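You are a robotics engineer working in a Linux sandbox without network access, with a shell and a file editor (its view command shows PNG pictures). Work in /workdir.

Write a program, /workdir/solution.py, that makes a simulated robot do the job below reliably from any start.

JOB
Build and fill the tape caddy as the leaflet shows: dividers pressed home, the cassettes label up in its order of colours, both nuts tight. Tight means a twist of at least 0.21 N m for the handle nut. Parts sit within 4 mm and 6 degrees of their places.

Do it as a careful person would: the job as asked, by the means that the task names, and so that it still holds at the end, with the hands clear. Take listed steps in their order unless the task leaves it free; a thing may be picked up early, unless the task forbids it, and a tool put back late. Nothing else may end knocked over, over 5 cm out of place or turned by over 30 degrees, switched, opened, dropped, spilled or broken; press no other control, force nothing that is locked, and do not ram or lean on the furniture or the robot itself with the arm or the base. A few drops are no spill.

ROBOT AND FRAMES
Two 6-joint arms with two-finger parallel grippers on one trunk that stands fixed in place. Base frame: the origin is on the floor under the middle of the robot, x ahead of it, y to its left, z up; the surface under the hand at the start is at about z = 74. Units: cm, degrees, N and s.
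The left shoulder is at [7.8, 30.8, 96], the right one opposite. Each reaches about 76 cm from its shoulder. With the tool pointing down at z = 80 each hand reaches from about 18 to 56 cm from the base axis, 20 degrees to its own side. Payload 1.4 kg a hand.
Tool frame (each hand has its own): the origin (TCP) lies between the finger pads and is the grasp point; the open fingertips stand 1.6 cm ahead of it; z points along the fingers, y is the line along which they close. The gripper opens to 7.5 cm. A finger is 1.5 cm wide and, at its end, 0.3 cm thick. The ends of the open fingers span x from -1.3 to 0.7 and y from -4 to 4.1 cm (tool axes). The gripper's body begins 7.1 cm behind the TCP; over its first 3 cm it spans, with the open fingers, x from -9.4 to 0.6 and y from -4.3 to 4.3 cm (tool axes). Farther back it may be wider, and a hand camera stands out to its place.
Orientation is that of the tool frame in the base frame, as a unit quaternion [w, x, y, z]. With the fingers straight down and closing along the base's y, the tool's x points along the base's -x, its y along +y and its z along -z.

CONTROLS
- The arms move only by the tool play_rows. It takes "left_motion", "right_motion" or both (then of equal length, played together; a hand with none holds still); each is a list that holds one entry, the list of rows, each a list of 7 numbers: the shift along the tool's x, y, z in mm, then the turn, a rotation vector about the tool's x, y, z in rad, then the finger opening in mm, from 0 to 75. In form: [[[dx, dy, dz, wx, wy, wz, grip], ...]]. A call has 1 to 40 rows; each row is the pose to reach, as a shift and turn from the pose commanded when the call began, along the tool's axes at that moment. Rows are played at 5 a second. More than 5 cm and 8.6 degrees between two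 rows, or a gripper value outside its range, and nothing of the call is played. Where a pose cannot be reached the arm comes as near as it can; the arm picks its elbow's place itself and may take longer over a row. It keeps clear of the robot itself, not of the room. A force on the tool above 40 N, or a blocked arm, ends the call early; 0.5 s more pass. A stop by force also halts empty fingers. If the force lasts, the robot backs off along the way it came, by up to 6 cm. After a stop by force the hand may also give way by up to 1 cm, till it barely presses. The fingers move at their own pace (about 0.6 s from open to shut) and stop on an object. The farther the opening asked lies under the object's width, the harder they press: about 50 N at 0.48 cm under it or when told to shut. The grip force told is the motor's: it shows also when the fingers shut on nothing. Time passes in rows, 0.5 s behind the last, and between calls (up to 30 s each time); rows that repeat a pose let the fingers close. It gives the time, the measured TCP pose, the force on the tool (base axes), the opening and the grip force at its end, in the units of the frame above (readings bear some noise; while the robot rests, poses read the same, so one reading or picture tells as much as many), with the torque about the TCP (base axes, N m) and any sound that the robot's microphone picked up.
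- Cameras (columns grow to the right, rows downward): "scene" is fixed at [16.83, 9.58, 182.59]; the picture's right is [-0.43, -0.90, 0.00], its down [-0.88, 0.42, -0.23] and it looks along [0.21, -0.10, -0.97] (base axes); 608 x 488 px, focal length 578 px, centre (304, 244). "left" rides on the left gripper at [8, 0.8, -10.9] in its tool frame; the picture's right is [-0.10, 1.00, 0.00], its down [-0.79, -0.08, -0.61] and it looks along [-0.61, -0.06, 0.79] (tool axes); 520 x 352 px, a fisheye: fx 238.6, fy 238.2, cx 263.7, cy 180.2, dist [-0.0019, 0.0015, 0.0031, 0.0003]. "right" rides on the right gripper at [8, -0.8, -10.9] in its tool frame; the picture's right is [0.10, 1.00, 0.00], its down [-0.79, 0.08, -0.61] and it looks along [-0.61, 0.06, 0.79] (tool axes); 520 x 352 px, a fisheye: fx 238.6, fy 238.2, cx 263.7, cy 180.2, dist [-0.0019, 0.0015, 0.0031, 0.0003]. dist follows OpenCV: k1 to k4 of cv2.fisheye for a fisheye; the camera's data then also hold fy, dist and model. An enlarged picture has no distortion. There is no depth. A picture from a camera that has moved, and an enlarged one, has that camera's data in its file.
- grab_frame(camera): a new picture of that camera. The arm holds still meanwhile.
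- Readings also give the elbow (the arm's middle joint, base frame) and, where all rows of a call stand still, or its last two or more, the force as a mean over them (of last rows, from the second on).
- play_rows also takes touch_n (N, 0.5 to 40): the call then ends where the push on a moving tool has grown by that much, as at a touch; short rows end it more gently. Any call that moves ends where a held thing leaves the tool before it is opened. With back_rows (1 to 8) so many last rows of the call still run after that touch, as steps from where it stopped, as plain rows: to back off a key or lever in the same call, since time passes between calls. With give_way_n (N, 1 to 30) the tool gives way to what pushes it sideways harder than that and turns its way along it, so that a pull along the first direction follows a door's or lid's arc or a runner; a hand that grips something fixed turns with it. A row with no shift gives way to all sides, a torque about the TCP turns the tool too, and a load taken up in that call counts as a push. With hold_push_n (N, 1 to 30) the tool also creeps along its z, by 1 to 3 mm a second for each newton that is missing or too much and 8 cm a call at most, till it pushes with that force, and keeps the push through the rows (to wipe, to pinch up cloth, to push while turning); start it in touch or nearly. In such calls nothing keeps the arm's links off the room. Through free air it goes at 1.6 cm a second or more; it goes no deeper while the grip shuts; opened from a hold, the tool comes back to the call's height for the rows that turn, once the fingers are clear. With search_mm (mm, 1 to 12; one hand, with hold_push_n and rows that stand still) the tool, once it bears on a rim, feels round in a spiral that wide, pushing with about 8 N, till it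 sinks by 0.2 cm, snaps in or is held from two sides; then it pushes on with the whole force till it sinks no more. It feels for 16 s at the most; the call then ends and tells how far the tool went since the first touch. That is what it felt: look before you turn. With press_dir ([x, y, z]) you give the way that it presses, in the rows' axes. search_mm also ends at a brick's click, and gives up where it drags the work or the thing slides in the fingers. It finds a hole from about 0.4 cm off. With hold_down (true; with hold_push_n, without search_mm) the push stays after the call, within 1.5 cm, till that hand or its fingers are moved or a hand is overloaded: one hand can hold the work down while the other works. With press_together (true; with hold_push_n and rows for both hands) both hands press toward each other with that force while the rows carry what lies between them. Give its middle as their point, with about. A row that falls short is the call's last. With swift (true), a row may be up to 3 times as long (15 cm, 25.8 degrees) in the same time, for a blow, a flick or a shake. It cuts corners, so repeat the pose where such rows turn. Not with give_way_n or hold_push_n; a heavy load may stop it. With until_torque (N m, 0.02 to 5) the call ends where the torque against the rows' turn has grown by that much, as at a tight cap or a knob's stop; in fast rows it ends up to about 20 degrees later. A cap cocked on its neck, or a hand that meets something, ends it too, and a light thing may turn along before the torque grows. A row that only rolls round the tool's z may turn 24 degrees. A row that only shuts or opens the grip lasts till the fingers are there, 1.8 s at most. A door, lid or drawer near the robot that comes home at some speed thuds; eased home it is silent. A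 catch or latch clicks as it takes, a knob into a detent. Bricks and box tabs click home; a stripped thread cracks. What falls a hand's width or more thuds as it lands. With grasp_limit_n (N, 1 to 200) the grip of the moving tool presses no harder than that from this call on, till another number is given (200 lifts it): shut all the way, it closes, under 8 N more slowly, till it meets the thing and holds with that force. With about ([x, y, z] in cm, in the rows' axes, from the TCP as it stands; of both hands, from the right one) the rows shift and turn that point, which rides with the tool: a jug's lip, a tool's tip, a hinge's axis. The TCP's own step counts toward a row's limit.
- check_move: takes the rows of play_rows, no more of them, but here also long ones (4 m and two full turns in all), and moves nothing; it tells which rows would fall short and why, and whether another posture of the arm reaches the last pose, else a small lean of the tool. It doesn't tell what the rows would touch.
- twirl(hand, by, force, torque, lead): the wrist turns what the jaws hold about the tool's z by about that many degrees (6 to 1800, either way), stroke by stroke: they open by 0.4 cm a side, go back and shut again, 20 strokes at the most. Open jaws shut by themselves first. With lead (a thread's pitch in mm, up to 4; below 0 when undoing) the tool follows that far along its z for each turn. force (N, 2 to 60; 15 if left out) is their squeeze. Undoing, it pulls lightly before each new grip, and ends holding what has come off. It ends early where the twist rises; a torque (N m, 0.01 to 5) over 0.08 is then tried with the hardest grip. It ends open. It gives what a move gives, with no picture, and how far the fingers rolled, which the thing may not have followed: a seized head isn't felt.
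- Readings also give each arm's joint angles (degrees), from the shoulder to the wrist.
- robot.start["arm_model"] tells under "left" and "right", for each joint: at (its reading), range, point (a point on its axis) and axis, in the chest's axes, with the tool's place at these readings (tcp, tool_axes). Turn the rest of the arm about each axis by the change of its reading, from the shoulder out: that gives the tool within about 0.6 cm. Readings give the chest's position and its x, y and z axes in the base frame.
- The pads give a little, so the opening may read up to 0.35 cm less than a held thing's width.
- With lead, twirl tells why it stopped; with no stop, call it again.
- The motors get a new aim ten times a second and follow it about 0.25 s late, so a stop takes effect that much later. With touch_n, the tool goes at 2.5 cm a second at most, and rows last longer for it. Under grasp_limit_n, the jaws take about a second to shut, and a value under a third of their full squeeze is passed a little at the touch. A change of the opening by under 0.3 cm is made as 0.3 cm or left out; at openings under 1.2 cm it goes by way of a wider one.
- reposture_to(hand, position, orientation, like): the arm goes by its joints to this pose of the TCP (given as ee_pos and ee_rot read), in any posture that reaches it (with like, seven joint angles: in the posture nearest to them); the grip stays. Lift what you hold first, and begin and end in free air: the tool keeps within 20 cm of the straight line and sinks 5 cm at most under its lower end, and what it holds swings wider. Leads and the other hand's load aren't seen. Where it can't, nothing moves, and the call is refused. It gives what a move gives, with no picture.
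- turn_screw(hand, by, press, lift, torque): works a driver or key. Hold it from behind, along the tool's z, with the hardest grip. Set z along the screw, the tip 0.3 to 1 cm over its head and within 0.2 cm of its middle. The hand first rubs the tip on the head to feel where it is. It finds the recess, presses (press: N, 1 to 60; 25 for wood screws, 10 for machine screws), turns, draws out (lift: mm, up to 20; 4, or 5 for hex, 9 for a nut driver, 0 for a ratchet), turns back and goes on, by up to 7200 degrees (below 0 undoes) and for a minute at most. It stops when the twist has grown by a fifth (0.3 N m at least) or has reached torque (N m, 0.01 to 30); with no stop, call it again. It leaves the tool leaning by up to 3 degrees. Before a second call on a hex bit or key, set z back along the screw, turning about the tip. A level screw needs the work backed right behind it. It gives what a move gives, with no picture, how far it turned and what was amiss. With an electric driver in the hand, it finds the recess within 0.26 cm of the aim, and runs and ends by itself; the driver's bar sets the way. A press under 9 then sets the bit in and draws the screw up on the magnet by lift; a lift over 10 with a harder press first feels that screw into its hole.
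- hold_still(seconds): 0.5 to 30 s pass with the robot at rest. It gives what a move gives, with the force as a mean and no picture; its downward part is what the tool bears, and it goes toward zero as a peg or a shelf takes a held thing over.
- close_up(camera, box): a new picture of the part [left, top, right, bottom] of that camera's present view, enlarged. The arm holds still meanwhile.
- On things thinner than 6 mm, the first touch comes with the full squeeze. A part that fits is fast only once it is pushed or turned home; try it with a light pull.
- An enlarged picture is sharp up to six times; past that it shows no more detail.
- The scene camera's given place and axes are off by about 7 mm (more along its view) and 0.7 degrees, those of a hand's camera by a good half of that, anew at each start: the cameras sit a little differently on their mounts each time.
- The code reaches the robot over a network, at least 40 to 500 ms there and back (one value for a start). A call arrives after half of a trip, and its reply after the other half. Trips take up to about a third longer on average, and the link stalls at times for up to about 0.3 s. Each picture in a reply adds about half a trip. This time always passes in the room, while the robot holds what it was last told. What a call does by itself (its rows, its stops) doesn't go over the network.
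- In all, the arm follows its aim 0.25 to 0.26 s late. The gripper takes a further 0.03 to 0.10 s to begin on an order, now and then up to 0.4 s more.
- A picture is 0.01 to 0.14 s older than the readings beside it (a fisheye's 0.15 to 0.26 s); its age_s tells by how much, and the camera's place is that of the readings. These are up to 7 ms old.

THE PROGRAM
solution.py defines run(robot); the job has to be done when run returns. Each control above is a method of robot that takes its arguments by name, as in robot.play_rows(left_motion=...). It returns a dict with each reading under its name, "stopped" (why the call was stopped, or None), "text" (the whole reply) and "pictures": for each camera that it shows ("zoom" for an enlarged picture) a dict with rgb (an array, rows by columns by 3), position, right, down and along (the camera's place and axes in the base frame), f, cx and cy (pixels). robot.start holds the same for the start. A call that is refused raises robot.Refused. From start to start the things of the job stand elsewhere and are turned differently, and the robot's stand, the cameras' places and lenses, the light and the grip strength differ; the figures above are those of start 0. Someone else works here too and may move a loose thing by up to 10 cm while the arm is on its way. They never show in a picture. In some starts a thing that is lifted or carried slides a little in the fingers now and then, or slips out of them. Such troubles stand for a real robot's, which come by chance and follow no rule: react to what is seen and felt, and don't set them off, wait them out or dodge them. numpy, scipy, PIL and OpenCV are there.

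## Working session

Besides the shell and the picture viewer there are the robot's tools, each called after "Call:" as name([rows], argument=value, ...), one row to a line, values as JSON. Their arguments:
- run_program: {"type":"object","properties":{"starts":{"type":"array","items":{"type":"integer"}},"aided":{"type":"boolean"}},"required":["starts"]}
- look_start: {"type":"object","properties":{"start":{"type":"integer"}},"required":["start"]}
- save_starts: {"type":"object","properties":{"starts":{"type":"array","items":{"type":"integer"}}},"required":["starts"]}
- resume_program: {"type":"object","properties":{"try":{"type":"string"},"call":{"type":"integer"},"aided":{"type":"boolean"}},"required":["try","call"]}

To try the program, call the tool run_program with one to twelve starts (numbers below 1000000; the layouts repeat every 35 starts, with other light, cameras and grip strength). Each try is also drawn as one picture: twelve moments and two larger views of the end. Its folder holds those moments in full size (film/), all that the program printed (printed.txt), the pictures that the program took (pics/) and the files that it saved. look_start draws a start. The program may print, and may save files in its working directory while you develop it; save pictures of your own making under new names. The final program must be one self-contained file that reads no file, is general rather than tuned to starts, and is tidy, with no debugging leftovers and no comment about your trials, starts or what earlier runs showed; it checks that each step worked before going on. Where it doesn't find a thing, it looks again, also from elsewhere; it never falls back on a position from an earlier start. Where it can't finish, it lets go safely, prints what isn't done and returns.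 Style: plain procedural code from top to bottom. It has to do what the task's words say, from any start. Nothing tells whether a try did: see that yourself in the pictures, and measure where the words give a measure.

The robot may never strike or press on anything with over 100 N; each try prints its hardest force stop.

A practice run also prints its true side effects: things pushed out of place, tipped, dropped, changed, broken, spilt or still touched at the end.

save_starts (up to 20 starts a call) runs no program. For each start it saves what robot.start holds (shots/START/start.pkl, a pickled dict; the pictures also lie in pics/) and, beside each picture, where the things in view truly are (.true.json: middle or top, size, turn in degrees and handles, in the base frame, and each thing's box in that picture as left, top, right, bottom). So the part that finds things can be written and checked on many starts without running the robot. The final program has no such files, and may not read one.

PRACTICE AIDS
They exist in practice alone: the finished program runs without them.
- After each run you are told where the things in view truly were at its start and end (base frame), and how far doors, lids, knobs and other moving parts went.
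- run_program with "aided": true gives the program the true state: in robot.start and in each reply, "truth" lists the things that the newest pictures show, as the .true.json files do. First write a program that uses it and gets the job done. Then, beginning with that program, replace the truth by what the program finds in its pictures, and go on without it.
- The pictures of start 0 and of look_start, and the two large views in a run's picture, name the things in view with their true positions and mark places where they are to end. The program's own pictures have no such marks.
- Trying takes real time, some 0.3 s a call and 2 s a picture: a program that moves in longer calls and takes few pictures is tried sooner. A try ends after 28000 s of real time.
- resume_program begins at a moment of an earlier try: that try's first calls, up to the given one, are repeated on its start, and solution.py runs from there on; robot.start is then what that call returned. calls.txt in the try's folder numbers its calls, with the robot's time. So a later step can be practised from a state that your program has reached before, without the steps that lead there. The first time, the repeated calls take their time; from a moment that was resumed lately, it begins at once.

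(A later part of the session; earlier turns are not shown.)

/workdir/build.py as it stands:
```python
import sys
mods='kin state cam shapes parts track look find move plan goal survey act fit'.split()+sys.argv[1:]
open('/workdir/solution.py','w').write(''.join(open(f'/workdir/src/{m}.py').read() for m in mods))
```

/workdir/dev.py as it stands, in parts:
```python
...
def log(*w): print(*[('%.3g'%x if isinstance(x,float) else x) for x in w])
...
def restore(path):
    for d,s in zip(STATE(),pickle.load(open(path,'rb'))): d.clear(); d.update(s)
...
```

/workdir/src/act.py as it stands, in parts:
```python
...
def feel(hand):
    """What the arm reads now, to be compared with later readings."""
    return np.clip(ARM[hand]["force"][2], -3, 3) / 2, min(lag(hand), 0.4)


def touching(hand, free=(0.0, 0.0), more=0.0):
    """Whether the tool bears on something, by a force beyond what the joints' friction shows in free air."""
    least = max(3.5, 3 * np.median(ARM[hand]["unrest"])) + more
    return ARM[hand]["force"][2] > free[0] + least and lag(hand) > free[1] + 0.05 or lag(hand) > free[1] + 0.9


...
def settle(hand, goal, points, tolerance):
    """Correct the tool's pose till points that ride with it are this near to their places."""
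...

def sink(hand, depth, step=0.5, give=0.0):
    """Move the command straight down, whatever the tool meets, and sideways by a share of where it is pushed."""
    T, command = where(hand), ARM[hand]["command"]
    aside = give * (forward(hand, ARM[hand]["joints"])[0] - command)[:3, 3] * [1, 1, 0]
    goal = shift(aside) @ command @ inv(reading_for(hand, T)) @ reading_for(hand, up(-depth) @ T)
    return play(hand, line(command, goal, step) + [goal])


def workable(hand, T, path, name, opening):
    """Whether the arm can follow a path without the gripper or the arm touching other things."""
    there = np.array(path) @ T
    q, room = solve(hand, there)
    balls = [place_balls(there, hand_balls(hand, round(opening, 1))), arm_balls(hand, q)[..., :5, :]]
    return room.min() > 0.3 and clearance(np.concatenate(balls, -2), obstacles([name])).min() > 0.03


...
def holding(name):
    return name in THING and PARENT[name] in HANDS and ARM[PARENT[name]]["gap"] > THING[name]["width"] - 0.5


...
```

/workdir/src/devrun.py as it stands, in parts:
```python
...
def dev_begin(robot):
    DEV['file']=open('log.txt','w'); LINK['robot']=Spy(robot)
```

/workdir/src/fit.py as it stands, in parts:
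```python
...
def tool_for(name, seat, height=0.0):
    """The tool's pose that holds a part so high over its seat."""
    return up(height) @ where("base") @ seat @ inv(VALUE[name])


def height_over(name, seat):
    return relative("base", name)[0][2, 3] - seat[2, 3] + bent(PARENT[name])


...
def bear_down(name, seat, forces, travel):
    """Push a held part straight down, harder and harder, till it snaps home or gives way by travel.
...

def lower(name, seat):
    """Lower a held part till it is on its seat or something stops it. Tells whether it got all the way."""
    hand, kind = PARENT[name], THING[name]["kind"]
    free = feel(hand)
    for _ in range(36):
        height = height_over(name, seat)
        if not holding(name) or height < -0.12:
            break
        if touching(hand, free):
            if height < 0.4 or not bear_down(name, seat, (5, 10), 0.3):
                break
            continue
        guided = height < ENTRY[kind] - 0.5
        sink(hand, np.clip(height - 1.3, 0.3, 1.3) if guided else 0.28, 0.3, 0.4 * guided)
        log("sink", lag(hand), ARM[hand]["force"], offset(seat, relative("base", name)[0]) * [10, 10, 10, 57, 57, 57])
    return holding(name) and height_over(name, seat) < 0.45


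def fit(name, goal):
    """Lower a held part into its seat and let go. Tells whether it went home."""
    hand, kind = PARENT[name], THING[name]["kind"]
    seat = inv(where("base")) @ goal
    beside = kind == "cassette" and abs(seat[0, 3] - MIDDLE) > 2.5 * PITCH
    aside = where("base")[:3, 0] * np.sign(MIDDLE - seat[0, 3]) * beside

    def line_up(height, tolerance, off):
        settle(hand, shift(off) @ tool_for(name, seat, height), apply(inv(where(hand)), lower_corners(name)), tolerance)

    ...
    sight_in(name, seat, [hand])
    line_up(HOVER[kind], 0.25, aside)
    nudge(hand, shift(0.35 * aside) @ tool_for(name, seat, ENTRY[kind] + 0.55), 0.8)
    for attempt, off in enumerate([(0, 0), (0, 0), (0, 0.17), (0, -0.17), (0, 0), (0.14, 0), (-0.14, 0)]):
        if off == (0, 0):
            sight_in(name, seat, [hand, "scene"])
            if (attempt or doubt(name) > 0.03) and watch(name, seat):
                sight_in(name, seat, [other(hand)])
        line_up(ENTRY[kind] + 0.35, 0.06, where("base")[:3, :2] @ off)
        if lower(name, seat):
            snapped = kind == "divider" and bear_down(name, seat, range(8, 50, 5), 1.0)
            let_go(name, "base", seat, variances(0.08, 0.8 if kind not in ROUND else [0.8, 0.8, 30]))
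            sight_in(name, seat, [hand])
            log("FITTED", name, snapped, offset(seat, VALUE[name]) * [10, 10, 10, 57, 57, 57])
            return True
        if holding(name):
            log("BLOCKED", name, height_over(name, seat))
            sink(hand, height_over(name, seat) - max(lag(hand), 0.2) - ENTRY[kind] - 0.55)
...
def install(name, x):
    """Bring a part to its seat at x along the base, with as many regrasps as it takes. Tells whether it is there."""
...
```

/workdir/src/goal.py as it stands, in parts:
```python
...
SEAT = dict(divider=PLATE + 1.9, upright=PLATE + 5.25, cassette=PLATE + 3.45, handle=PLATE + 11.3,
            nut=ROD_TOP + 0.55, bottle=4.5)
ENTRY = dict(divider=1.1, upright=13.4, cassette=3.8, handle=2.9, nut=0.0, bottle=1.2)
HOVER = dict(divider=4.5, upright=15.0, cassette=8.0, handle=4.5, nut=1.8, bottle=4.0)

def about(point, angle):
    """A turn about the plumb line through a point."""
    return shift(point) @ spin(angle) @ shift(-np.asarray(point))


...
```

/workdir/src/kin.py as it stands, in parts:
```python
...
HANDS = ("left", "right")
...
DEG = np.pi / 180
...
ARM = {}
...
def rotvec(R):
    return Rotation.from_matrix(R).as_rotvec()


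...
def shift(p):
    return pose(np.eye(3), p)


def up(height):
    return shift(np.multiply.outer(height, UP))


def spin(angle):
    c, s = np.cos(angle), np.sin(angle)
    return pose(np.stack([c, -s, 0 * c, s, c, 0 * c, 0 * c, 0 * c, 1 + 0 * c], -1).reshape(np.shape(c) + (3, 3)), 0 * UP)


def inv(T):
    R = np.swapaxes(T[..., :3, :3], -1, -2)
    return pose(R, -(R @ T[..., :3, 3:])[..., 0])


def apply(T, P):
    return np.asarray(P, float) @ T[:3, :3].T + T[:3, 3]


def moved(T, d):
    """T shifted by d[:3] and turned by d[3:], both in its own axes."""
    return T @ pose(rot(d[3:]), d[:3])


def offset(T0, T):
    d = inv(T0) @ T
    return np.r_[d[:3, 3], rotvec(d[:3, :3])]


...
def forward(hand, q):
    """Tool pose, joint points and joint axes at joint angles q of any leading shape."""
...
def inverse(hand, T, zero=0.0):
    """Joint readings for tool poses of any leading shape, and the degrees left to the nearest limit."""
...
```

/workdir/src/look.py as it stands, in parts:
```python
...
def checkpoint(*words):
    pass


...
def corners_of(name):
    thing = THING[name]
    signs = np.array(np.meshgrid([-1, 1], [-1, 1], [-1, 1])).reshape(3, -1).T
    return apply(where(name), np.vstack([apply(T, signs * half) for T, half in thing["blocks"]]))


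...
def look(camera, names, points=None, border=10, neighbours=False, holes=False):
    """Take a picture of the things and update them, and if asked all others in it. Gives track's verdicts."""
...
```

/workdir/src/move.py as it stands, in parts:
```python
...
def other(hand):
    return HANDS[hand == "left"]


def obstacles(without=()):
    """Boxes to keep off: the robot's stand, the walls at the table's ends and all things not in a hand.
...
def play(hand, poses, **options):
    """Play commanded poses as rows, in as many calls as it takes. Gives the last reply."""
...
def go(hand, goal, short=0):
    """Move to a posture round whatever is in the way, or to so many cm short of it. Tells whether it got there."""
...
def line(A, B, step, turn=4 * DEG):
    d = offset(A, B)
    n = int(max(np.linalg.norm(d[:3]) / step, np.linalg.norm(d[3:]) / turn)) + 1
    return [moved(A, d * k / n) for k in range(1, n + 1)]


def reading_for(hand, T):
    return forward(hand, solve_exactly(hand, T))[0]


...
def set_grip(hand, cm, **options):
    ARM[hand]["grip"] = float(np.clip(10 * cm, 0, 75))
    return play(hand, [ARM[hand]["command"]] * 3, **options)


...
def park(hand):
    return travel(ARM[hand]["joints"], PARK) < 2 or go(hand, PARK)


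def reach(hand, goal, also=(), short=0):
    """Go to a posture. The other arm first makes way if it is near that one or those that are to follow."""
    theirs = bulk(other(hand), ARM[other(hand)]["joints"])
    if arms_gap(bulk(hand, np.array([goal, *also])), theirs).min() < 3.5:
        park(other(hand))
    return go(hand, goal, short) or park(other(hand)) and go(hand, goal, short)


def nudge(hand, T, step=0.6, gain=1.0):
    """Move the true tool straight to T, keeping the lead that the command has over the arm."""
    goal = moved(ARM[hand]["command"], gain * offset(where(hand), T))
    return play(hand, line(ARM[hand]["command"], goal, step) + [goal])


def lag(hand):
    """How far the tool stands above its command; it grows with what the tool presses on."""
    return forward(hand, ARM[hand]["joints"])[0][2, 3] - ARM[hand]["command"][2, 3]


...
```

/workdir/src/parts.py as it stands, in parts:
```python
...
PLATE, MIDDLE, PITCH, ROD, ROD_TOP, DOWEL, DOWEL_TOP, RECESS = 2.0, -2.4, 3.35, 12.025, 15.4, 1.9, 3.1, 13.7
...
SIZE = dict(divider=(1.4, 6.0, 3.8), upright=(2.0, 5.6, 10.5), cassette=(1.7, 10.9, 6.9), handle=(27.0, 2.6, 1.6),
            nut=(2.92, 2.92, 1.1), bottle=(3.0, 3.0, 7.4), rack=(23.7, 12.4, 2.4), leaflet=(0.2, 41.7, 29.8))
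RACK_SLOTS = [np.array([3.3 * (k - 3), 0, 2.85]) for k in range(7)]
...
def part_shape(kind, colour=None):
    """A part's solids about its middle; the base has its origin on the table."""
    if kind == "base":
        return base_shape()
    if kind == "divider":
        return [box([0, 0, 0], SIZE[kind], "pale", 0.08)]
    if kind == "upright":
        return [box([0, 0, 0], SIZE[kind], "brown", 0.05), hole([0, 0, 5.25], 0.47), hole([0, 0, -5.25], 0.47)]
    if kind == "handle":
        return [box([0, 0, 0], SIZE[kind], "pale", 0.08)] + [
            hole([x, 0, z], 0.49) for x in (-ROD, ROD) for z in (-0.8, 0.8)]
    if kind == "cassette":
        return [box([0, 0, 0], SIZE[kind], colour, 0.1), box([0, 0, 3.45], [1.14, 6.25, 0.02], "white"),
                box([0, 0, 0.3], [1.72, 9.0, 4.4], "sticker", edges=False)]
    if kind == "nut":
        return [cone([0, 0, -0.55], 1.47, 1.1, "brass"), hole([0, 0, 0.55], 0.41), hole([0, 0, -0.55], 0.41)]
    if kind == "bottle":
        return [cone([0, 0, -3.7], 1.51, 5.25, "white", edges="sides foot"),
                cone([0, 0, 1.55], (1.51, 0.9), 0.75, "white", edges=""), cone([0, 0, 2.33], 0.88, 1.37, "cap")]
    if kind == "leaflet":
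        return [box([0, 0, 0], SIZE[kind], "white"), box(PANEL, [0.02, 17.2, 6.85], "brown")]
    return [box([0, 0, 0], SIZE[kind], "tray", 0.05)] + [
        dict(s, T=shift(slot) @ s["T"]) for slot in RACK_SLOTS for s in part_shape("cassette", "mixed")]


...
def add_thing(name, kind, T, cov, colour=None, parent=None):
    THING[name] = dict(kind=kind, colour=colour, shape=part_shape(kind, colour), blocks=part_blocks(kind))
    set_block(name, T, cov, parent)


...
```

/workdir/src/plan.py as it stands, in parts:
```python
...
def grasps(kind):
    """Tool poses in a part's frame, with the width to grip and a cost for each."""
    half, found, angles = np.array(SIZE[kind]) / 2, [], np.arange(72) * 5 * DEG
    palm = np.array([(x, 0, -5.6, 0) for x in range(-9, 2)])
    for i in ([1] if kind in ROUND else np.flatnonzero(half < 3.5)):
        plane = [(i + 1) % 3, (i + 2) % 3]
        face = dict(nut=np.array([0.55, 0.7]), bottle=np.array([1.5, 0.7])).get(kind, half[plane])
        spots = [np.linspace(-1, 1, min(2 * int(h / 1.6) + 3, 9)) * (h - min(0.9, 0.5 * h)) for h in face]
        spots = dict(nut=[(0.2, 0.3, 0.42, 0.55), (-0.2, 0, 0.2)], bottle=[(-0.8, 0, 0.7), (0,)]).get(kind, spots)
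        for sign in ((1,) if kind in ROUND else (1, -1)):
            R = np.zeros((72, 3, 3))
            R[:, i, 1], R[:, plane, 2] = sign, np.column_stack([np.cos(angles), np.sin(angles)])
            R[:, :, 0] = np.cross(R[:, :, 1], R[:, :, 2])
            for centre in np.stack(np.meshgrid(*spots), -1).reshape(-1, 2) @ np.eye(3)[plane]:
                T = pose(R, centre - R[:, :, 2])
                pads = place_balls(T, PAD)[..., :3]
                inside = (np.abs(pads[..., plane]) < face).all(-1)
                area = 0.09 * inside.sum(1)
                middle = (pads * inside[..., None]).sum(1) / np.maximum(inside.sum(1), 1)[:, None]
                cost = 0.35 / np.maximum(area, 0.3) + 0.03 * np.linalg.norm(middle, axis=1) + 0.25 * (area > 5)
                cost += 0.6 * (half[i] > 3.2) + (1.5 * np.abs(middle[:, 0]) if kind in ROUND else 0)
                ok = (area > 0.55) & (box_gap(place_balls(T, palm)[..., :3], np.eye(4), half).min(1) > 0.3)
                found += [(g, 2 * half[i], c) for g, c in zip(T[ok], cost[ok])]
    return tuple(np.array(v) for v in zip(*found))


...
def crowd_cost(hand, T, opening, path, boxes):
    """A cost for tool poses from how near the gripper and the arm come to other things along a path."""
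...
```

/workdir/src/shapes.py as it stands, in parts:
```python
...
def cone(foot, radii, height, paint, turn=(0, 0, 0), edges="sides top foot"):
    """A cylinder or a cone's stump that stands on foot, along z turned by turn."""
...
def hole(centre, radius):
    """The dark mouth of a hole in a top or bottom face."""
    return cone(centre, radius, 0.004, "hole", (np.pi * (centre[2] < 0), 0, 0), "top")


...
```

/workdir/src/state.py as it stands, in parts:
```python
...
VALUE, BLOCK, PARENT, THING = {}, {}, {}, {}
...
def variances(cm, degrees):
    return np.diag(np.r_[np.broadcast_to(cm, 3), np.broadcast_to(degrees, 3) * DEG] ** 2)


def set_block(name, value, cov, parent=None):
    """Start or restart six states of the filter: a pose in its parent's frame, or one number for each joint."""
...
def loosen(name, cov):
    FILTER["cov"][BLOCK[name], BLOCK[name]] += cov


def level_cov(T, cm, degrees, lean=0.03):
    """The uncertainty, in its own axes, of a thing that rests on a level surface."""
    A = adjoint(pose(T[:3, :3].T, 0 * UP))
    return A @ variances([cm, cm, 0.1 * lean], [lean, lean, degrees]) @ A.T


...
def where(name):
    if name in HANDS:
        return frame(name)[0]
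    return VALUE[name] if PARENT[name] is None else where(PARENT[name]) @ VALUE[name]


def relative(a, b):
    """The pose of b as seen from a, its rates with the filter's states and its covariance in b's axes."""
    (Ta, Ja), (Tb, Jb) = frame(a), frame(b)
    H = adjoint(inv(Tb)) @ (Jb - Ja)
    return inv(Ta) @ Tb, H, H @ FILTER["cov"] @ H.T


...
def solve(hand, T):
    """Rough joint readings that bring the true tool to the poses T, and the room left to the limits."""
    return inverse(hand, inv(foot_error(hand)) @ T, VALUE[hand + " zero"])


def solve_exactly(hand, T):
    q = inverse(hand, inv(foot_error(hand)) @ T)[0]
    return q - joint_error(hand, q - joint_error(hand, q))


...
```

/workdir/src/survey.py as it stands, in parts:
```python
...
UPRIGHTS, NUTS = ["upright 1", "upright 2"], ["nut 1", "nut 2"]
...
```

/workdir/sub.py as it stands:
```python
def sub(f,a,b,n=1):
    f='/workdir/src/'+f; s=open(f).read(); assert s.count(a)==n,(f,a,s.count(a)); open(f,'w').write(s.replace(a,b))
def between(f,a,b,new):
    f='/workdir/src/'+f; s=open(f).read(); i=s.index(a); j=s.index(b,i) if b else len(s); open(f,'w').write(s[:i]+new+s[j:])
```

View /workdir/v/m.jpg

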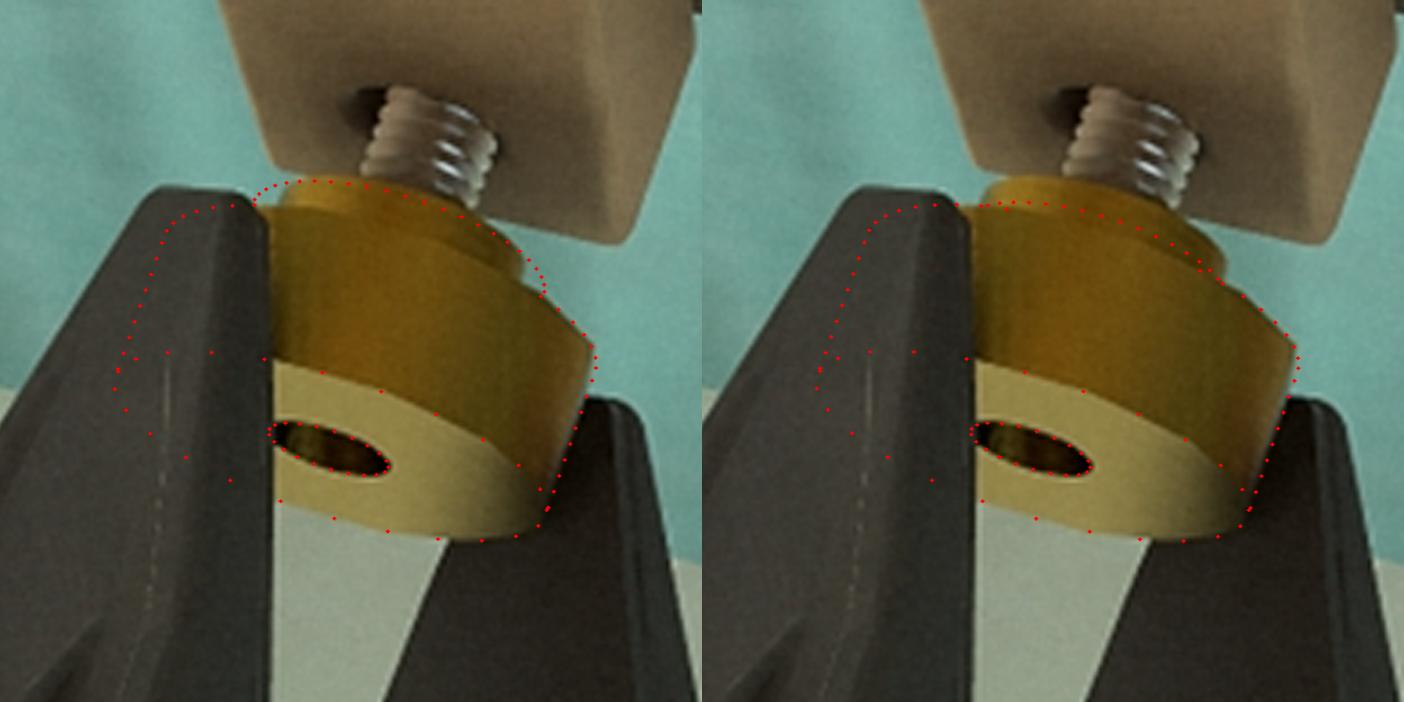

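```bash
cd /workdir && cat src/find.py; cat t21.py; cat sub.py
```

```text
# ---------------------------------------------------------------- finding things

# Colours against the table's own: log(red / green), log(blue / green) and log(green), each with its spread.
TONE = dict(table=((0, 0, -0.15), (0.09, 0.075, 0.75)), pale=((0.45, -0.28, 0.18), (0.09, 0.13, 0.36)),
            brown=((0.53, -0.16, -0.5), (0.14, 0.13, 0.42)), shade=((0.47, -0.28, -0.75), (0.2, 0.2, 0.85)),
            brass=((0.55, -1.05, -0.1), (0.25, 0.55, 0.8)), white=((0.28, 0.0, 0.3), (0.09, 0.1, 0.55)),
            cap=((-0.1, 0.5, -0.5), (0.25, 0.22, 0.8)), green=((-0.27, -0.5, 0.0), (0.22, 0.22, 0.7)),
            red=((1.25, -0.1, -0.7), (0.4, 0.2, 0.8)), blue=((-0.1, 0.5, -0.25), (0.22, 0.2, 0.7)),
            yellow=((0.37, -1.0, 0.35), (0.12, 0.5, 0.6)), purple=((0.58, 0.58, -0.5), (0.22, 0.25, 0.7)),
            orange=((0.77, -0.68, 0.0), (0.18, 0.3, 0.6)), black=((0.28, 0.0, -0.8), (0.13, 0.13, 0.5)))
LOOKS = dict(base=("brown", "shade"), divider=("pale", "shade"), handle=("pale", "shade"), upright=("brown", "shade"),
             nut=("brass", "brass"), bottle=("cap", "white"), leaflet=("white", "white"))


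def pixel_grid(pic, step):
    h, w = pic["rgb"].shape[:2]
    return np.stack(np.meshgrid(np.arange(0.0, w, step), np.arange(0.0, h, step)), -1)


def on_plane(pic, uv, z):
    """Where the rays of pixels meet the level plane at height z; far away for those that never do."""
    C = where(pic["camera"] + " camera")
    d = rays(pic, uv) @ C[:3, :3].T
    return C[:3, 3] + d * ((z - C[2, 3]) / np.minimum(d[..., 2], -1e-3))[..., None]


def tones(pic):
    """The picture's colours against the table's, which takes out the camera's brightness and colour cast."""
    if "tones" not in pic:
        rgb, P = smooth(pic, 0.8)[::4, ::4], on_plane(pic, pixel_grid(pic, 4), TABLE)
        r, g, b = np.moveaxis(rgb, -1, 0)
        table = (np.abs(P[..., 0] - 52) < 30) & (np.abs(P[..., 1]) < 55) & (g > 1.15 * r) & (b > r) & (g > 50)
        if table.mean() > 0.12 or pic["camera"] + " tint" not in ROOM:
            ROOM[pic["camera"] + " tint"] = np.median(rgb[table], 0) if table.any() else np.array(PAINT["table"])
        L = np.log((smooth(pic, 0.8) + 6) / (ROOM[pic["camera"] + " tint"] + 6)).astype(np.float32)
        pic["tones"] = np.stack([L[..., 0] - L[..., 1], L[..., 2] - L[..., 1], L[..., 1]], -1)
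    return pic["tones"]


def likeness(tone, paint):
    """From 1 for the paint's own colour down to 0."""
    centre, spread = np.array(TONE[paint], np.float32)
    return 1 / (1 + np.sum(((tone - centre) / spread) ** 2, -1) ** 3 / 3)


def map_table(pic):
    """Widen the known outline of the table by what this picture shows of it."""
    bare = (likeness(tones(pic), "table") > 0.6) & (tones(pic)[..., 2] > -0.5)
    bare = cv2.morphologyEx(bare.astype(np.uint8), cv2.MORPH_OPEN, np.ones((7, 7)))[::3, ::3] > 0
    P = on_plane(pic, pixel_grid(pic, 3)[bare], TABLE)[:, :2]
    P = np.vstack([P[(np.abs(P[:, 0] - 62) < 48) & (np.abs(P[:, 1]) < 80)], ROOM.get("outline", np.zeros((0, 2)))])
    if len(P) > 20:
        outer = ConvexHull(P)
        ROOM["outline"], ROOM["sides"] = P[outer.vertices], outer.equations


def table_margin(P):
    """How far inside the table's outline points lie."""
    return -(P[..., :2] @ ROOM["sides"][:, :2].T + ROOM["sides"][:, 2]).max(-1)


def evidence(pic, kind, colour):
    """Two maps, for a thing's top and its sides: up to 1 where a pixel not yet explained has their colour,
    down to -1 on the bare table."""
    tone, grid, solids = tones(pic), pixel_grid(pic, 4), surroundings(pic)
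    index = cast(0 * UP, rays(pic, grid).reshape(-1, 3), solids)[1].reshape(grid.shape[:2])
    wood = np.array([s["paint"] == "brown" and s["reach"] > 15 for _, s in solids] + [False])[index]
    off = ~in_view(pic, grid, -2) | (kind != "leaflet") & (table_margin(on_plane(pic, grid, TABLE + 1)) < -2)

    def enlarge(mask):
        return cv2.resize(mask.astype(np.uint8), tone.shape[1::-1], interpolation=cv2.INTER_NEAREST) > 0

    known = cv2.dilate(((index >= 0) | off).astype(np.uint8), np.ones((2, 2)))
    bare = likeness(tone, "table")
    if kind in LOOKS:
        top, side = (likeness(tone, paint) for paint in LOOKS[kind])
    else:
        top = np.max([likeness(tone, paint) for paint in (COLOURS[:6] if kind == "rack" else [colour])], 0)
        top = side = np.maximum(top, 0.45 * (1 - bare) * (1 - likeness(tone, "pale")) * (1 - likeness(tone, "brown")))
    maps = [np.where(enlarge(known), 0, 1.2 * like - 0.2 - 0.8 * bare) for like in (top, np.maximum(side, 0.8 * top))]
    if kind not in ("upright", "base", "leaflet", "rack"):
        maps[0] = np.where(enlarge(cv2.erode(wood.astype(np.uint8), np.ones((3, 3)))), 1.3 * top - 0.3, maps[0])
    return np.pad(np.stack(maps, -1), ((1, 1), (1, 1), (0, 0))).astype(np.float32)


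@lru_cache(None)
def skin(kind):
    """Points on a thing's surface, each with its normal times the area it stands for."""
    solids = dict(bottle=part_shape("bottle")[::2], rack=part_shape("rack")[:1] + [
        box(RACK_SLOTS[3], [21.5, 10.9, 6.9], "mixed")]).get(kind, part_shape(kind, "mixed")[:1])
    points, normals = [], []
    for s in solids:
        half = s["half"]
        cell = np.sqrt(half @ np.roll(half, 1) * 8 / 150)
        for i in range(3):
            counts = np.where(np.arange(3) == i, 1, np.clip(np.round(2 * half / cell), 2, 26)).astype(int)
            P = np.stack(np.meshgrid(*[(np.arange(n) + 0.5) / n * 2 - 1 for n in counts]), -1).reshape(-1, 3)
            for sign in (-1, 1):
                P[:, i] = sign
                Q, N = P.copy(), np.tile(sign * np.eye(3)[i] * 4 * half.prod() / half[i] / len(P), (len(P), 1))
                if s["kind"] == "cone":
                    Q[:, :2] = unit(P[:, :2]) * np.abs(P[:, :2]).max(1, keepdims=True)
                    N = 0.8 * (N if i == 2 else Q * [1, 1, 0] * np.linalg.norm(N[0]))
                points.append(apply(s["T"], Q * half))
                normals.append(N)
    return np.vstack(points), np.vstack(normals)


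def stances(kind):
    """The ways a thing may be found resting on the table, one for each that looks different."""
    if kind == "base":
        return [shift(TABLE * UP)]
    if kind == "leaflet":
        return [pose(rot([0, 30 * DEG, 0]), (TABLE + 13.15) * UP)]
    turns = dict(divider=[(0, 90, 0), (0, 0, 0), (90, 0, 0)], upright=[(0, 0, 0), (0, 90, 0), (90, 0, 0)],
                 cassette=[(0, 90, 0), (0, 0, 0), (90, 0, 0)], handle=[(0, 0, 0), (90, 0, 0)],
                 bottle=[(0, 0, 0), (90, 0, 0)]).get(kind, [(0, 0, 0)])
    turns = [rot(np.radians(turn)) for turn in turns]
    return [pose(R, UP * (TABLE + np.abs(R[2]) @ SIZE[kind] / 2)) for R in turns]


def explained(pic, maps, kind, stance, spots):
    """For poses (x, y, yaw): the area of the picture that a thing would explain there, and all that it covers."""
    points, normals = skin(kind)
    upper = normals @ stance[2, :3] > -1e-6
    points, normals = points[upper], normals[upper]
    top = points[:, 2] > 2.3 if kind == "bottle" else unit(normals) @ stance[2, :3] > 0.45
    T = inv(where(pic["camera"] + " camera")) @ shift(spots * [1, 1, 0]) @ spin(spots[:, 2]) @ stance
    turn = np.swapaxes(T[:, :3, :3], 1, 2)
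    P = points @ turn + T[:, None, :3, 3]
    area = np.maximum(-np.sum(unit(P) * (normals @ turn), -1), 0)
    values = pick_pixels(maps, project(pic, P) + 1)
    return np.sum(area * np.where(top, values[..., 0], values[..., 1]), 1), area.sum(1)


def guesses(pic, kind, colour=None, near=None, reach=np.inf, count=3):
    """The poses at which a thing of this kind best explains what is unexplained in a picture, best first."""
    maps, rng, found = evidence(pic, kind, colour), np.random.default_rng(0), []
    seeds = np.argwhere(cv2.blur(maps[1:-1, 1:-1, 0], (3, 3)) > 0.55)[:, ::-1].astype(float)
    size = np.abs(skin(kind)[0]).max()
    for stance in stances(kind):
        top = apply(stance, skin(kind)[0])[:, 2].max() if kind != "leaflet" else stance[2, 3]
        P = on_plane(pic, seeds, top)
        P = P[(table_margin(P) > 0) & (np.linalg.norm(P[:, :2] - (0 if near is None else near[:2]), axis=1) < reach)]
        if len(P) < 4:
            continue
        P = P[np.unique(np.round(P[:, :2] / min(size / 4, 2.0)), axis=0, return_index=True)[1]]
        spots = np.column_stack([P[rng.integers(len(P), size=min(60 * len(P), 2400)), :2], np.zeros(min(60 * len(P), 2400))])
        spots[:, 2] = rng.uniform(-1, 1, len(spots)) * (0.8 if kind == "leaflet" else np.pi)
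        score = explained(pic, maps, kind, stance, spots)[0]
        for _ in range(count + 1):
            if score.max() <= 0:
                break
            best = spots[np.argmax(score)]
            score[np.linalg.norm(spots[:, :2] - best[:2], axis=1) < 0.8 * size] = 0
            for width in (1, 0.7, 0.5, 0.35, 0.25, 0.15, 0.1):
                tries = best + width * rng.standard_normal((70, 3)) * [0.25 * size ** 0.8, 0.25 * size ** 0.8, 0.5 / size ** 0.4]
                tries[0] = best
                gain, area = explained(pic, maps, kind, stance, tries)
                best = tries[np.argsort(-gain)[:3]].mean(0) if width < 0.3 else tries[np.argmax(gain)]
            if gain.max() > 0.3 * area[np.argmax(gain)] and table_margin(best) > 1:
                found.append((gain.max(), gain.max() / area[np.argmax(gain)], shift(best * [1, 1, 0]) @ spin(best[2]) @ stance))
    found.sort(key=lambda guess: -guess[0])
    log("guesses", kind, [(round(float(g), 1), round(float(q), 2), T[:3, 3].round(1).tolist()) for g, q, T in found[:4]])
    return [T for _, _, T in found]


def suppose(pic, name, kind, T, colour=None):
    """Enter a thing at a pose that was guessed from a picture."""
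    add_thing(name, kind, T, level_cov(T, 8.0, 25, 1.0 if kind == "leaflet" else 0.03), colour)
    camera, size = pic["camera"] + " camera", THING[name]["shape"][0]["reach"]
    sight = unit(relative(name, camera)[0][:3, 3])
    noise = variances(0.15 + 0.05 * size, 2 + 12 / size)
    noise[:3, :3] += 9.0 * np.outer(sight, sight)
    tie(name, camera, noise)


def find_in(pic, name, kind, colour=None, near=None, reach=np.inf):
    """Look for a thing in a picture and check each guess in an enlarged one. Tells whether it was found."""
    tried = []
    THING.pop(name, None)
    for T in guesses(pic, kind, colour, near, reach):
        if len(tried) == 3 or any(np.linalg.norm(T[:2, 3] - p) < 2.5 for p in tried):
            continue
        tried.append(T[:2, 3])
        suppose(pic, name, kind, T, colour)
        corners, size = corners_of(name), THING.pop(name)["shape"][0]["reach"]
        close = snapshot(pic["camera"], corners, 10)
        options = [G for G in guesses(close, kind, colour, T[:3, 3], size + 2, 0)][:2]
        options += [G @ spin(np.pi) for G in options if kind == "base"]
        marks = []
        for G in options:
            suppose(close, name, kind, G, colour)
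            fit = fit_thing(close, name)
            marks.append(fit["share"] * min(fit["count"] / 25, 1) - 0.1 * (len(marks) > 0 and kind != "base"))
        log("marks", name, np.array(marks))
        if marks and max(marks) > (0.45 if kind in ("base", "rack", "leaflet") else 0.6):
            suppose(close, name, kind, options[np.argmax(marks)], colour)
            believe(fit_thing(close, name))
            if kind in ("divider", "upright"):
                read_holes(close, name)
            return True
        THING.pop(name, None)
    return False
exec(open('dev.py').read())
ims=[]
for s in map(int,sys.argv[1:]):
    L=survey(s); ROOM.pop('outline',0); pic=enter(L[0]); snapshot=fake_zoom([l['pic'] for l in L[:7]]); map_table(pic); t0=time.time()
    for name in ['leaflet','base','rack','handle','bottle','upright 1','upright 2']+['divider %d'%k for k in range(6)]+['nut 1','nut 2']:
        ok=find_in(pic,name,name.split()[0]); print('  ==',name,ok,where(name)[:3,3] if ok else '',time.time()-t0)
    im=draw(pic,scale=1.5); dots(im,project(pic,apply(inv(where('scene camera')),np.column_stack([ROOM['outline'],np.full(len(ROOM['outline']),74)]))),1.5,(255,0,0),50); ims.append(im)
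sheet(ims,'v/a.jpg',2)
def sub(f,a,b,n=1):
    f='/workdir/src/'+f; s=open(f).read(); assert s.count(a)==n,(f,a,s.count(a)); open(f,'w').write(s.replace(a,b))
def between(f,a,b,new):
    f='/workdir/src/'+f; s=open(f).read(); i=s.index(a); j=s.index(b,i) if b else len(s); open(f,'w').write(s[:i]+new+s[j:])
```

```bash
cd /workdir && python - <<'E'
from sub import *
sub('parts.py','nut=(2.92, 2.92, 1.1)','nut=(2.9, 2.9, 2.0)')
sub('parts.py','''        return [cone([0, 0, -0.55], 1.47, 1.1, "brass"), hole([0, 0, 0.55], 0.41), hole([0, 0, -0.55], 0.41)]''',
'''        return [cone([0, 0, -0.5], 1.48, 1.0, "brass"), cone([0, 0, -1.0], 0.9, 0.5, "brass", edges="sides foot"),
                hole([0, 0, 0.5], 0.43)]''')
sub('plan.py','nut=np.array([0.55, 0.7])','nut=np.array([0.5, 0.7])')
sub('plan.py','nut=[(0.2, 0.3, 0.42, 0.55), (-0.2, 0, 0.2)]','nut=[(0, 0.15, 0.3), (-0.2, 0, 0.2)]')
sub('goal.py','nut=ROD_TOP + 0.55, bottle=4.5','nut=ROD_TOP + 0.42, bottle=4.5')
sub('goal.py','nut=0.0, bottle=1.2','nut=0.6, bottle=1.2')
sub('goal.py','nut=1.8, bottle=4.0','nut=2.6, bottle=4.0')
between('act.py','def sink(','def workable','''def sink(hand, depth, step=0.5, aim=None):
    """Move the command straight down, whatever the tool meets, and sideways halfway to over the pose aimed at."""
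    T, command = where(hand), ARM[hand]["command"]
    over = T if aim is None else moved(T, 0.5 * offset(T, up(T[2, 3] - aim[2, 3]) @ aim))
    goal = command @ inv(reading_for(hand, T)) @ reading_for(hand, up(-depth) @ over)
    return play(hand, line(command, goal, step) + [goal])


''')
between('fit.py','def lower(name','def fit(','''def lower(name, seat, off):
    """Lower a held part, at first so far off its line, till it is on its seat or something stops it.
    Tells whether it got all the way."""
    hand, kind = PARENT[name], THING[name]["kind"]
    free = feel(hand)
    for _ in range(36):
        height = height_over(name, seat)
        if not holding(name) or height < -0.12:
            break
        if touching(hand, free):
            if height < 0.4 or not bear_down(name, seat, (5, 10), 0.3):
                break
            continue
        guided = height < ENTRY[kind] - 0.5
        depth = np.clip(height - 1.5, 0.3, 1.3) if guided else 0.28
        sink(hand, depth, 0.3, shift(off * (not guided)) @ tool_for(name, seat))
        log("sink", lag(hand), ARM[hand]["force"], offset(seat, relative("base", name)[0]) * [10, 10, 10, 57, 57, 57])
    return holding(name) and height_over(name, seat) < min(0.45, ENTRY[kind] / 2)


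''')
sub('fit.py','''        line_up(ENTRY[kind] + 0.35, 0.06, where("base")[:3, :2] @ off)
        if lower(name, seat):''','''        off = where("base")[:3, :2] @ off
        line_up(ENTRY[kind] + 0.35, 0.06, off)
        if lower(name, seat, off):''')
E
cat > src/screw.py <<'E'


# ---------------------------------------------------------------- screwing a nut down

NUT_HOME, LEAD, STRIDE = PLATE + 13.1, 0.125, 10 * DEG


def best_stroke(name):
    """The hand, the grasp and the angles from and to which a nut on its rod is turned farthest in one go."""
    G, _, cost = grasps("nut")
    some = np.flatnonzero(G[:, 2, 2] < -0.3)
    G, cost, turns = G[some], cost[some], np.arange(0, -72, -1) * STRIDE
    home = where("base") @ shift([VALUE[name][0, 3], 0, NUT_HOME])
    T, boxes, best = (home @ spin(turns[:36]) @ G[:, None]).reshape(-1, 4, 4), obstacles([name]), (0, None)
    for hand in HANDS:
        free = np.minimum(solve(hand, T)[1], solve(hand, up(1.5) @ T)[1]) > 4
        free[free] = np.isfinite(crowd_cost(hand, T[free], np.full(free.sum(), 4.0), [np.eye(4)], boxes))
        free, run = np.tile(free.reshape(-1, 36), 2), np.zeros((len(G), 72))
        for k in range(1, 72):
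            run[:, k] = (run[:, k - 1] + 1) * (free[:, k] & free[:, k - 1])
        score = np.minimum(run, 20) / (cost + 0.5 * (1 + G[:, 2, 2]))[:, None]
        g, k = np.unravel_index(np.argmax(score), score.shape)
        if score[g, k] > best[0]:
            best = (score[g, k], (hand, G[g], turns[k] + run[g, k] * STRIDE, turns[k]))
    return best[1]
E
cat > t42.py <<'E'
import os; os.environ['MORE']='screw'
exec(open('/workdir/dev.py').read())
restore('/workdir/runs/019_start0/state1102.pkl')
for n in NUTS: add_thing(n,'nut',up(1.0-where(n)[2,3]+74)@where(n),level_cov(where(n),0.4,5))
G,_,c=grasps('nut'); print(len(G))
B=where('base').copy()
for dx,yaw in [(0,0),(8,20),(14,-20),(18,0),(18,30)]:
  VALUE['base']=shift([dx,0,0])@B@spin(yaw*DEG); THING.pop('leaflet',0); THING['leaflet']=dict(blocks=[]); PARENT['leaflet']=None
  for x in (MIDDLE-ROD,MIDDLE+ROD):
    set_block('nut 1',shift([x,0,15.8]),variances(0.1,1),'base'); t=time.time()
    h,g,a,b=best_stroke('nut 1'); print(dx,yaw,where('nut 1')[:2,3],h,'tilt',np.degrees(np.arccos(-g[2,2])),g[2,0],apply(g,[0,0,1]),np.degrees([a,b]),time.time()-t)
E
python t42.py
```

```text
648
0 0 [46.157 13.919] left tilt 4.999999999999992 -0.0871557427476582 [0. 0. 0.] [-180. -380.] 0.34548282623291016
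0 0 [ 46.482 -10.128] right tilt 4.999999999999992 -0.0871557427476582 [0. 0. 0.] [-130. -330.] 0.2685363292694092
8 20 [49.235 12.983] left tilt 10.000000000000012 -0.17364817766693028 [0. 0. 0.] [-230. -400.] 0.23512625694274902
8 20 [57.766 -9.504] right tilt 34.999999999999986 -0.5735764363510459 [0. 0. 0.] [-210. -320.] 0.11693882942199707
14 -20 [65.102 13.116] left tilt 65.0 -0.90630778703665 [0.2 0.  0. ] [-210. -320.] 0.04776358604431152
14 -20 [57.182 -9.593] right tilt 34.999999999999986 -0.5735764363510459 [0. 0. 0.] [-170. -290.] 0.11608386039733887
18 0 [64.157 13.919] left tilt 50.0 -0.766044443118978 [0. 0. 0.] [-240. -330.] 0.047892093658447266
18 0 [ 64.482 -10.128] right tilt 60.00000000000001 -0.8660254037844387 [0. 0. 0.] [-200. -310.] 0.05367422103881836
18 30 [56.971 11.889] left tilt 40.000000000000014 -0.6427876096865395 [0. 0. 0.] [-260. -380.] 0.11570072174072266
18 30 [69.276 -8.774] right tilt 70.0 -0.9396926207859084 [0.2 0.  0. ] [-230. -330.] 0.031766653060913086
```

```bash
cd /workdir && cat >> src/screw.py <<'E'


def swing(hand, centre, angle, rise_by=0.0, step=7 * DEG, **options):
    """Turn the tool about the plumb line through a point, keeping the lead that the command has in each joint."""
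    lead = inverse(hand, ARM[hand]["command"])[0] - ARM[hand]["joints"]
    shares = np.linspace(0, 1, int(abs(angle) / step) + 2)[1:]
    poses = [up(rise_by * share) @ about(centre, angle * share) @ where(hand) for share in shares]
    poses = forward(hand, np.array([solve_exactly(hand, T) for T in poses]) + lead)[0]
    return play(hand, [*poses, poses[-1]], **options)


def twist(hand, reply, centre):
    """The torque, in N m, with which the tool turns a nut in."""
    return reply[hand + "_wrist_torque"][2] + np.cross(where(hand)[:3, 3] - centre, ARM[hand]["force"])[2] / 100
E
cat > src/exp10.py <<'E'
def tell(tag,hand,r,centre):
    log(tag,'F',ARM[hand]['force'],'twist %.3f'%twist(hand,r,centre), 'lag %.2f gap %.2f grip %.1f'%(lag(hand),ARM[hand]['gap'],r[hand+'_grip_force']))
def run(robot):
    dev_begin(robot); restore('/workdir/runs/019_start0/state1102.pkl')
    for n in NUTS: add_thing(n,'nut',up(1.0-where(n)[2,3]+74)@where(n),level_cov(where(n),0.6,5))
    try:
        name='nut 1'; x=MIDDLE-ROD
        log('INSTALL',install(name,x)); checkpoint()
        hand,G,a,b=best_stroke(name); log(hand,np.degrees([a,b]))
        park(other(hand))
        for k in range(16):
            N=where('base')@shift([x,0,VALUE[name][2,3]]); T=N@spin(a)@G; centre=N[:3,3]
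            ARM[hand]['grip']=46.0
            if k==0:
                log(reach(hand,solve_exactly(hand,up(2.0)@T),[solve_exactly(hand,T)]))
                settle(hand,up(2.0)@T,np.array([(0,-2,1.5),(0,2,1.5)]),0.2)
                nudge(hand,T)
            loosen(name,variances([0.01,0.01,0.05],0.1))
            look(hand,['base'],corners_of(name),200); look(hand,[name],border=20)
            log('NUT',VALUE[name][:3,3],'base',where('base')[:3,3],np.degrees(rotvec(where('base')[:3,:3])))
            N=where('base')@shift([x,0,VALUE[name][2,3]]); T=N@spin(a)@G; centre=N[:3,3]
            settle(hand,T,np.array([(0,-2,1.5),(0,2,1.5)]),0.13)
            r=set_grip(hand,0,grasp_limit_n=12); tell('grip',hand,r,centre)
            if k<2: sink(hand,0.15)
            T0=where(hand)
            r=swing(hand,centre,b-a,-LEAD*(a-b)/2/np.pi,until_torque=0.2); tell('turned',hand,r,centre)
            turned=rotvec(where(hand)[:3,:3]@T0[:3,:3].T)[2]; turned-=2*np.pi*(turned>0.5); log('turned',np.degrees(turned))
            checkpoint()
            if r['stopped']: break
            r=set_grip(hand,4.6); tell('open',hand,r,centre)
            swing(hand,centre,-turned)
    except Exception: log(traceback.format_exc())
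E
python build.py screw devrun exp10
```

```text
(no output)
```

Call:
resume_program(try="019_start0", call=1102)

```text
start 0: the program ran to its end; ended at 2038 s after 180 calls; force stops 0; side effects: none; picture: runs/021_start0/film.png
truly, at the start (base frame, cm): caddy base middle [45.0, -1.0, 81.7], turned -90.0 degrees; caddy upright middle [44.5, -25.1, 79.2], turned -116.0 degrees; caddy upright middle [44.5, -33.1, 79.2], turned -112.0 degrees; caddy handle middle [32.9, -5.9, 74.8], turned 80.0 degrees; head cleaner bottle middle [31.7, -24.2, 77.7], turned -170.0 degrees; green cassette middle [36.6, 28.6, 78.0], turned -83.0 degrees; red cassette middle [35.3, 38.4, 78.0], turned -83.0 degrees; blue cassette middle [37.4, 22.0, 78.0], turned -83.0 degrees; yellow cassette middle [36.1, 31.8, 78.0], turned -83.0 degrees; purple cassette middle [34.9, 41.6, 78.0], turned -83.0 degrees; orange cassette middle [37.0, 25.3, 78.0], turned -83.0 degrees; black cassette middle [35.7, 35.1, 78.0], turned -83.0 degrees; tape divider middle [38.0, -24.4, 74.7], turned 0.0 degrees; tape divider middle [54.5, -38.0, 74.7], turned 166.0 degrees; tape divider middle [31.2, -31.5, 74.7], turned -102.0 degrees; tape divider middle [57.1, 4.8, 74.7], turned 44.0 degrees
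truly, at the end (base frame, cm): caddy base middle [45.4, -0.9, 81.7], turned -89.0 degrees; caddy upright middle [45.6, -10.6, 81.2], turned -89.0 degrees; caddy upright middle [45.2, 13.5, 81.2], turned -89.0 degrees; caddy handle middle [45.4, 1.4, 87.3], turned 91.0 degrees; head cleaner bottle middle [31.7, -24.2, 77.7], turned -170.0 degrees; green cassette middle [45.1, 11.6, 79.4], turned -89.0 degrees; red cassette middle [45.1, 8.1, 79.4], turned -89.0 degrees; blue cassette middle [45.3, 4.9, 79.4], turned -89.0 degrees; yellow cassette middle [45.2, 1.5, 79.4], turned -89.0 degrees; purple cassette middle [45.3, -1.9, 79.4], turned -89.0 degrees; orange cassette middle [45.3, -5.1, 79.4], turned -89.0 degrees; black cassette middle [45.4, -8.5, 79.4], turned -89.0 degrees; tape divider middle [45.2, 9.8, 77.9], turned -88.0 degrees; tape divider middle [45.5, -6.9, 77.9], turned -89.0 degrees; tape divider middle [45.3, 6.5, 77.9], turned -89.0 degrees; tape divider middle [45.3, 3.1, 77.9], turned -89.0 degrees
```

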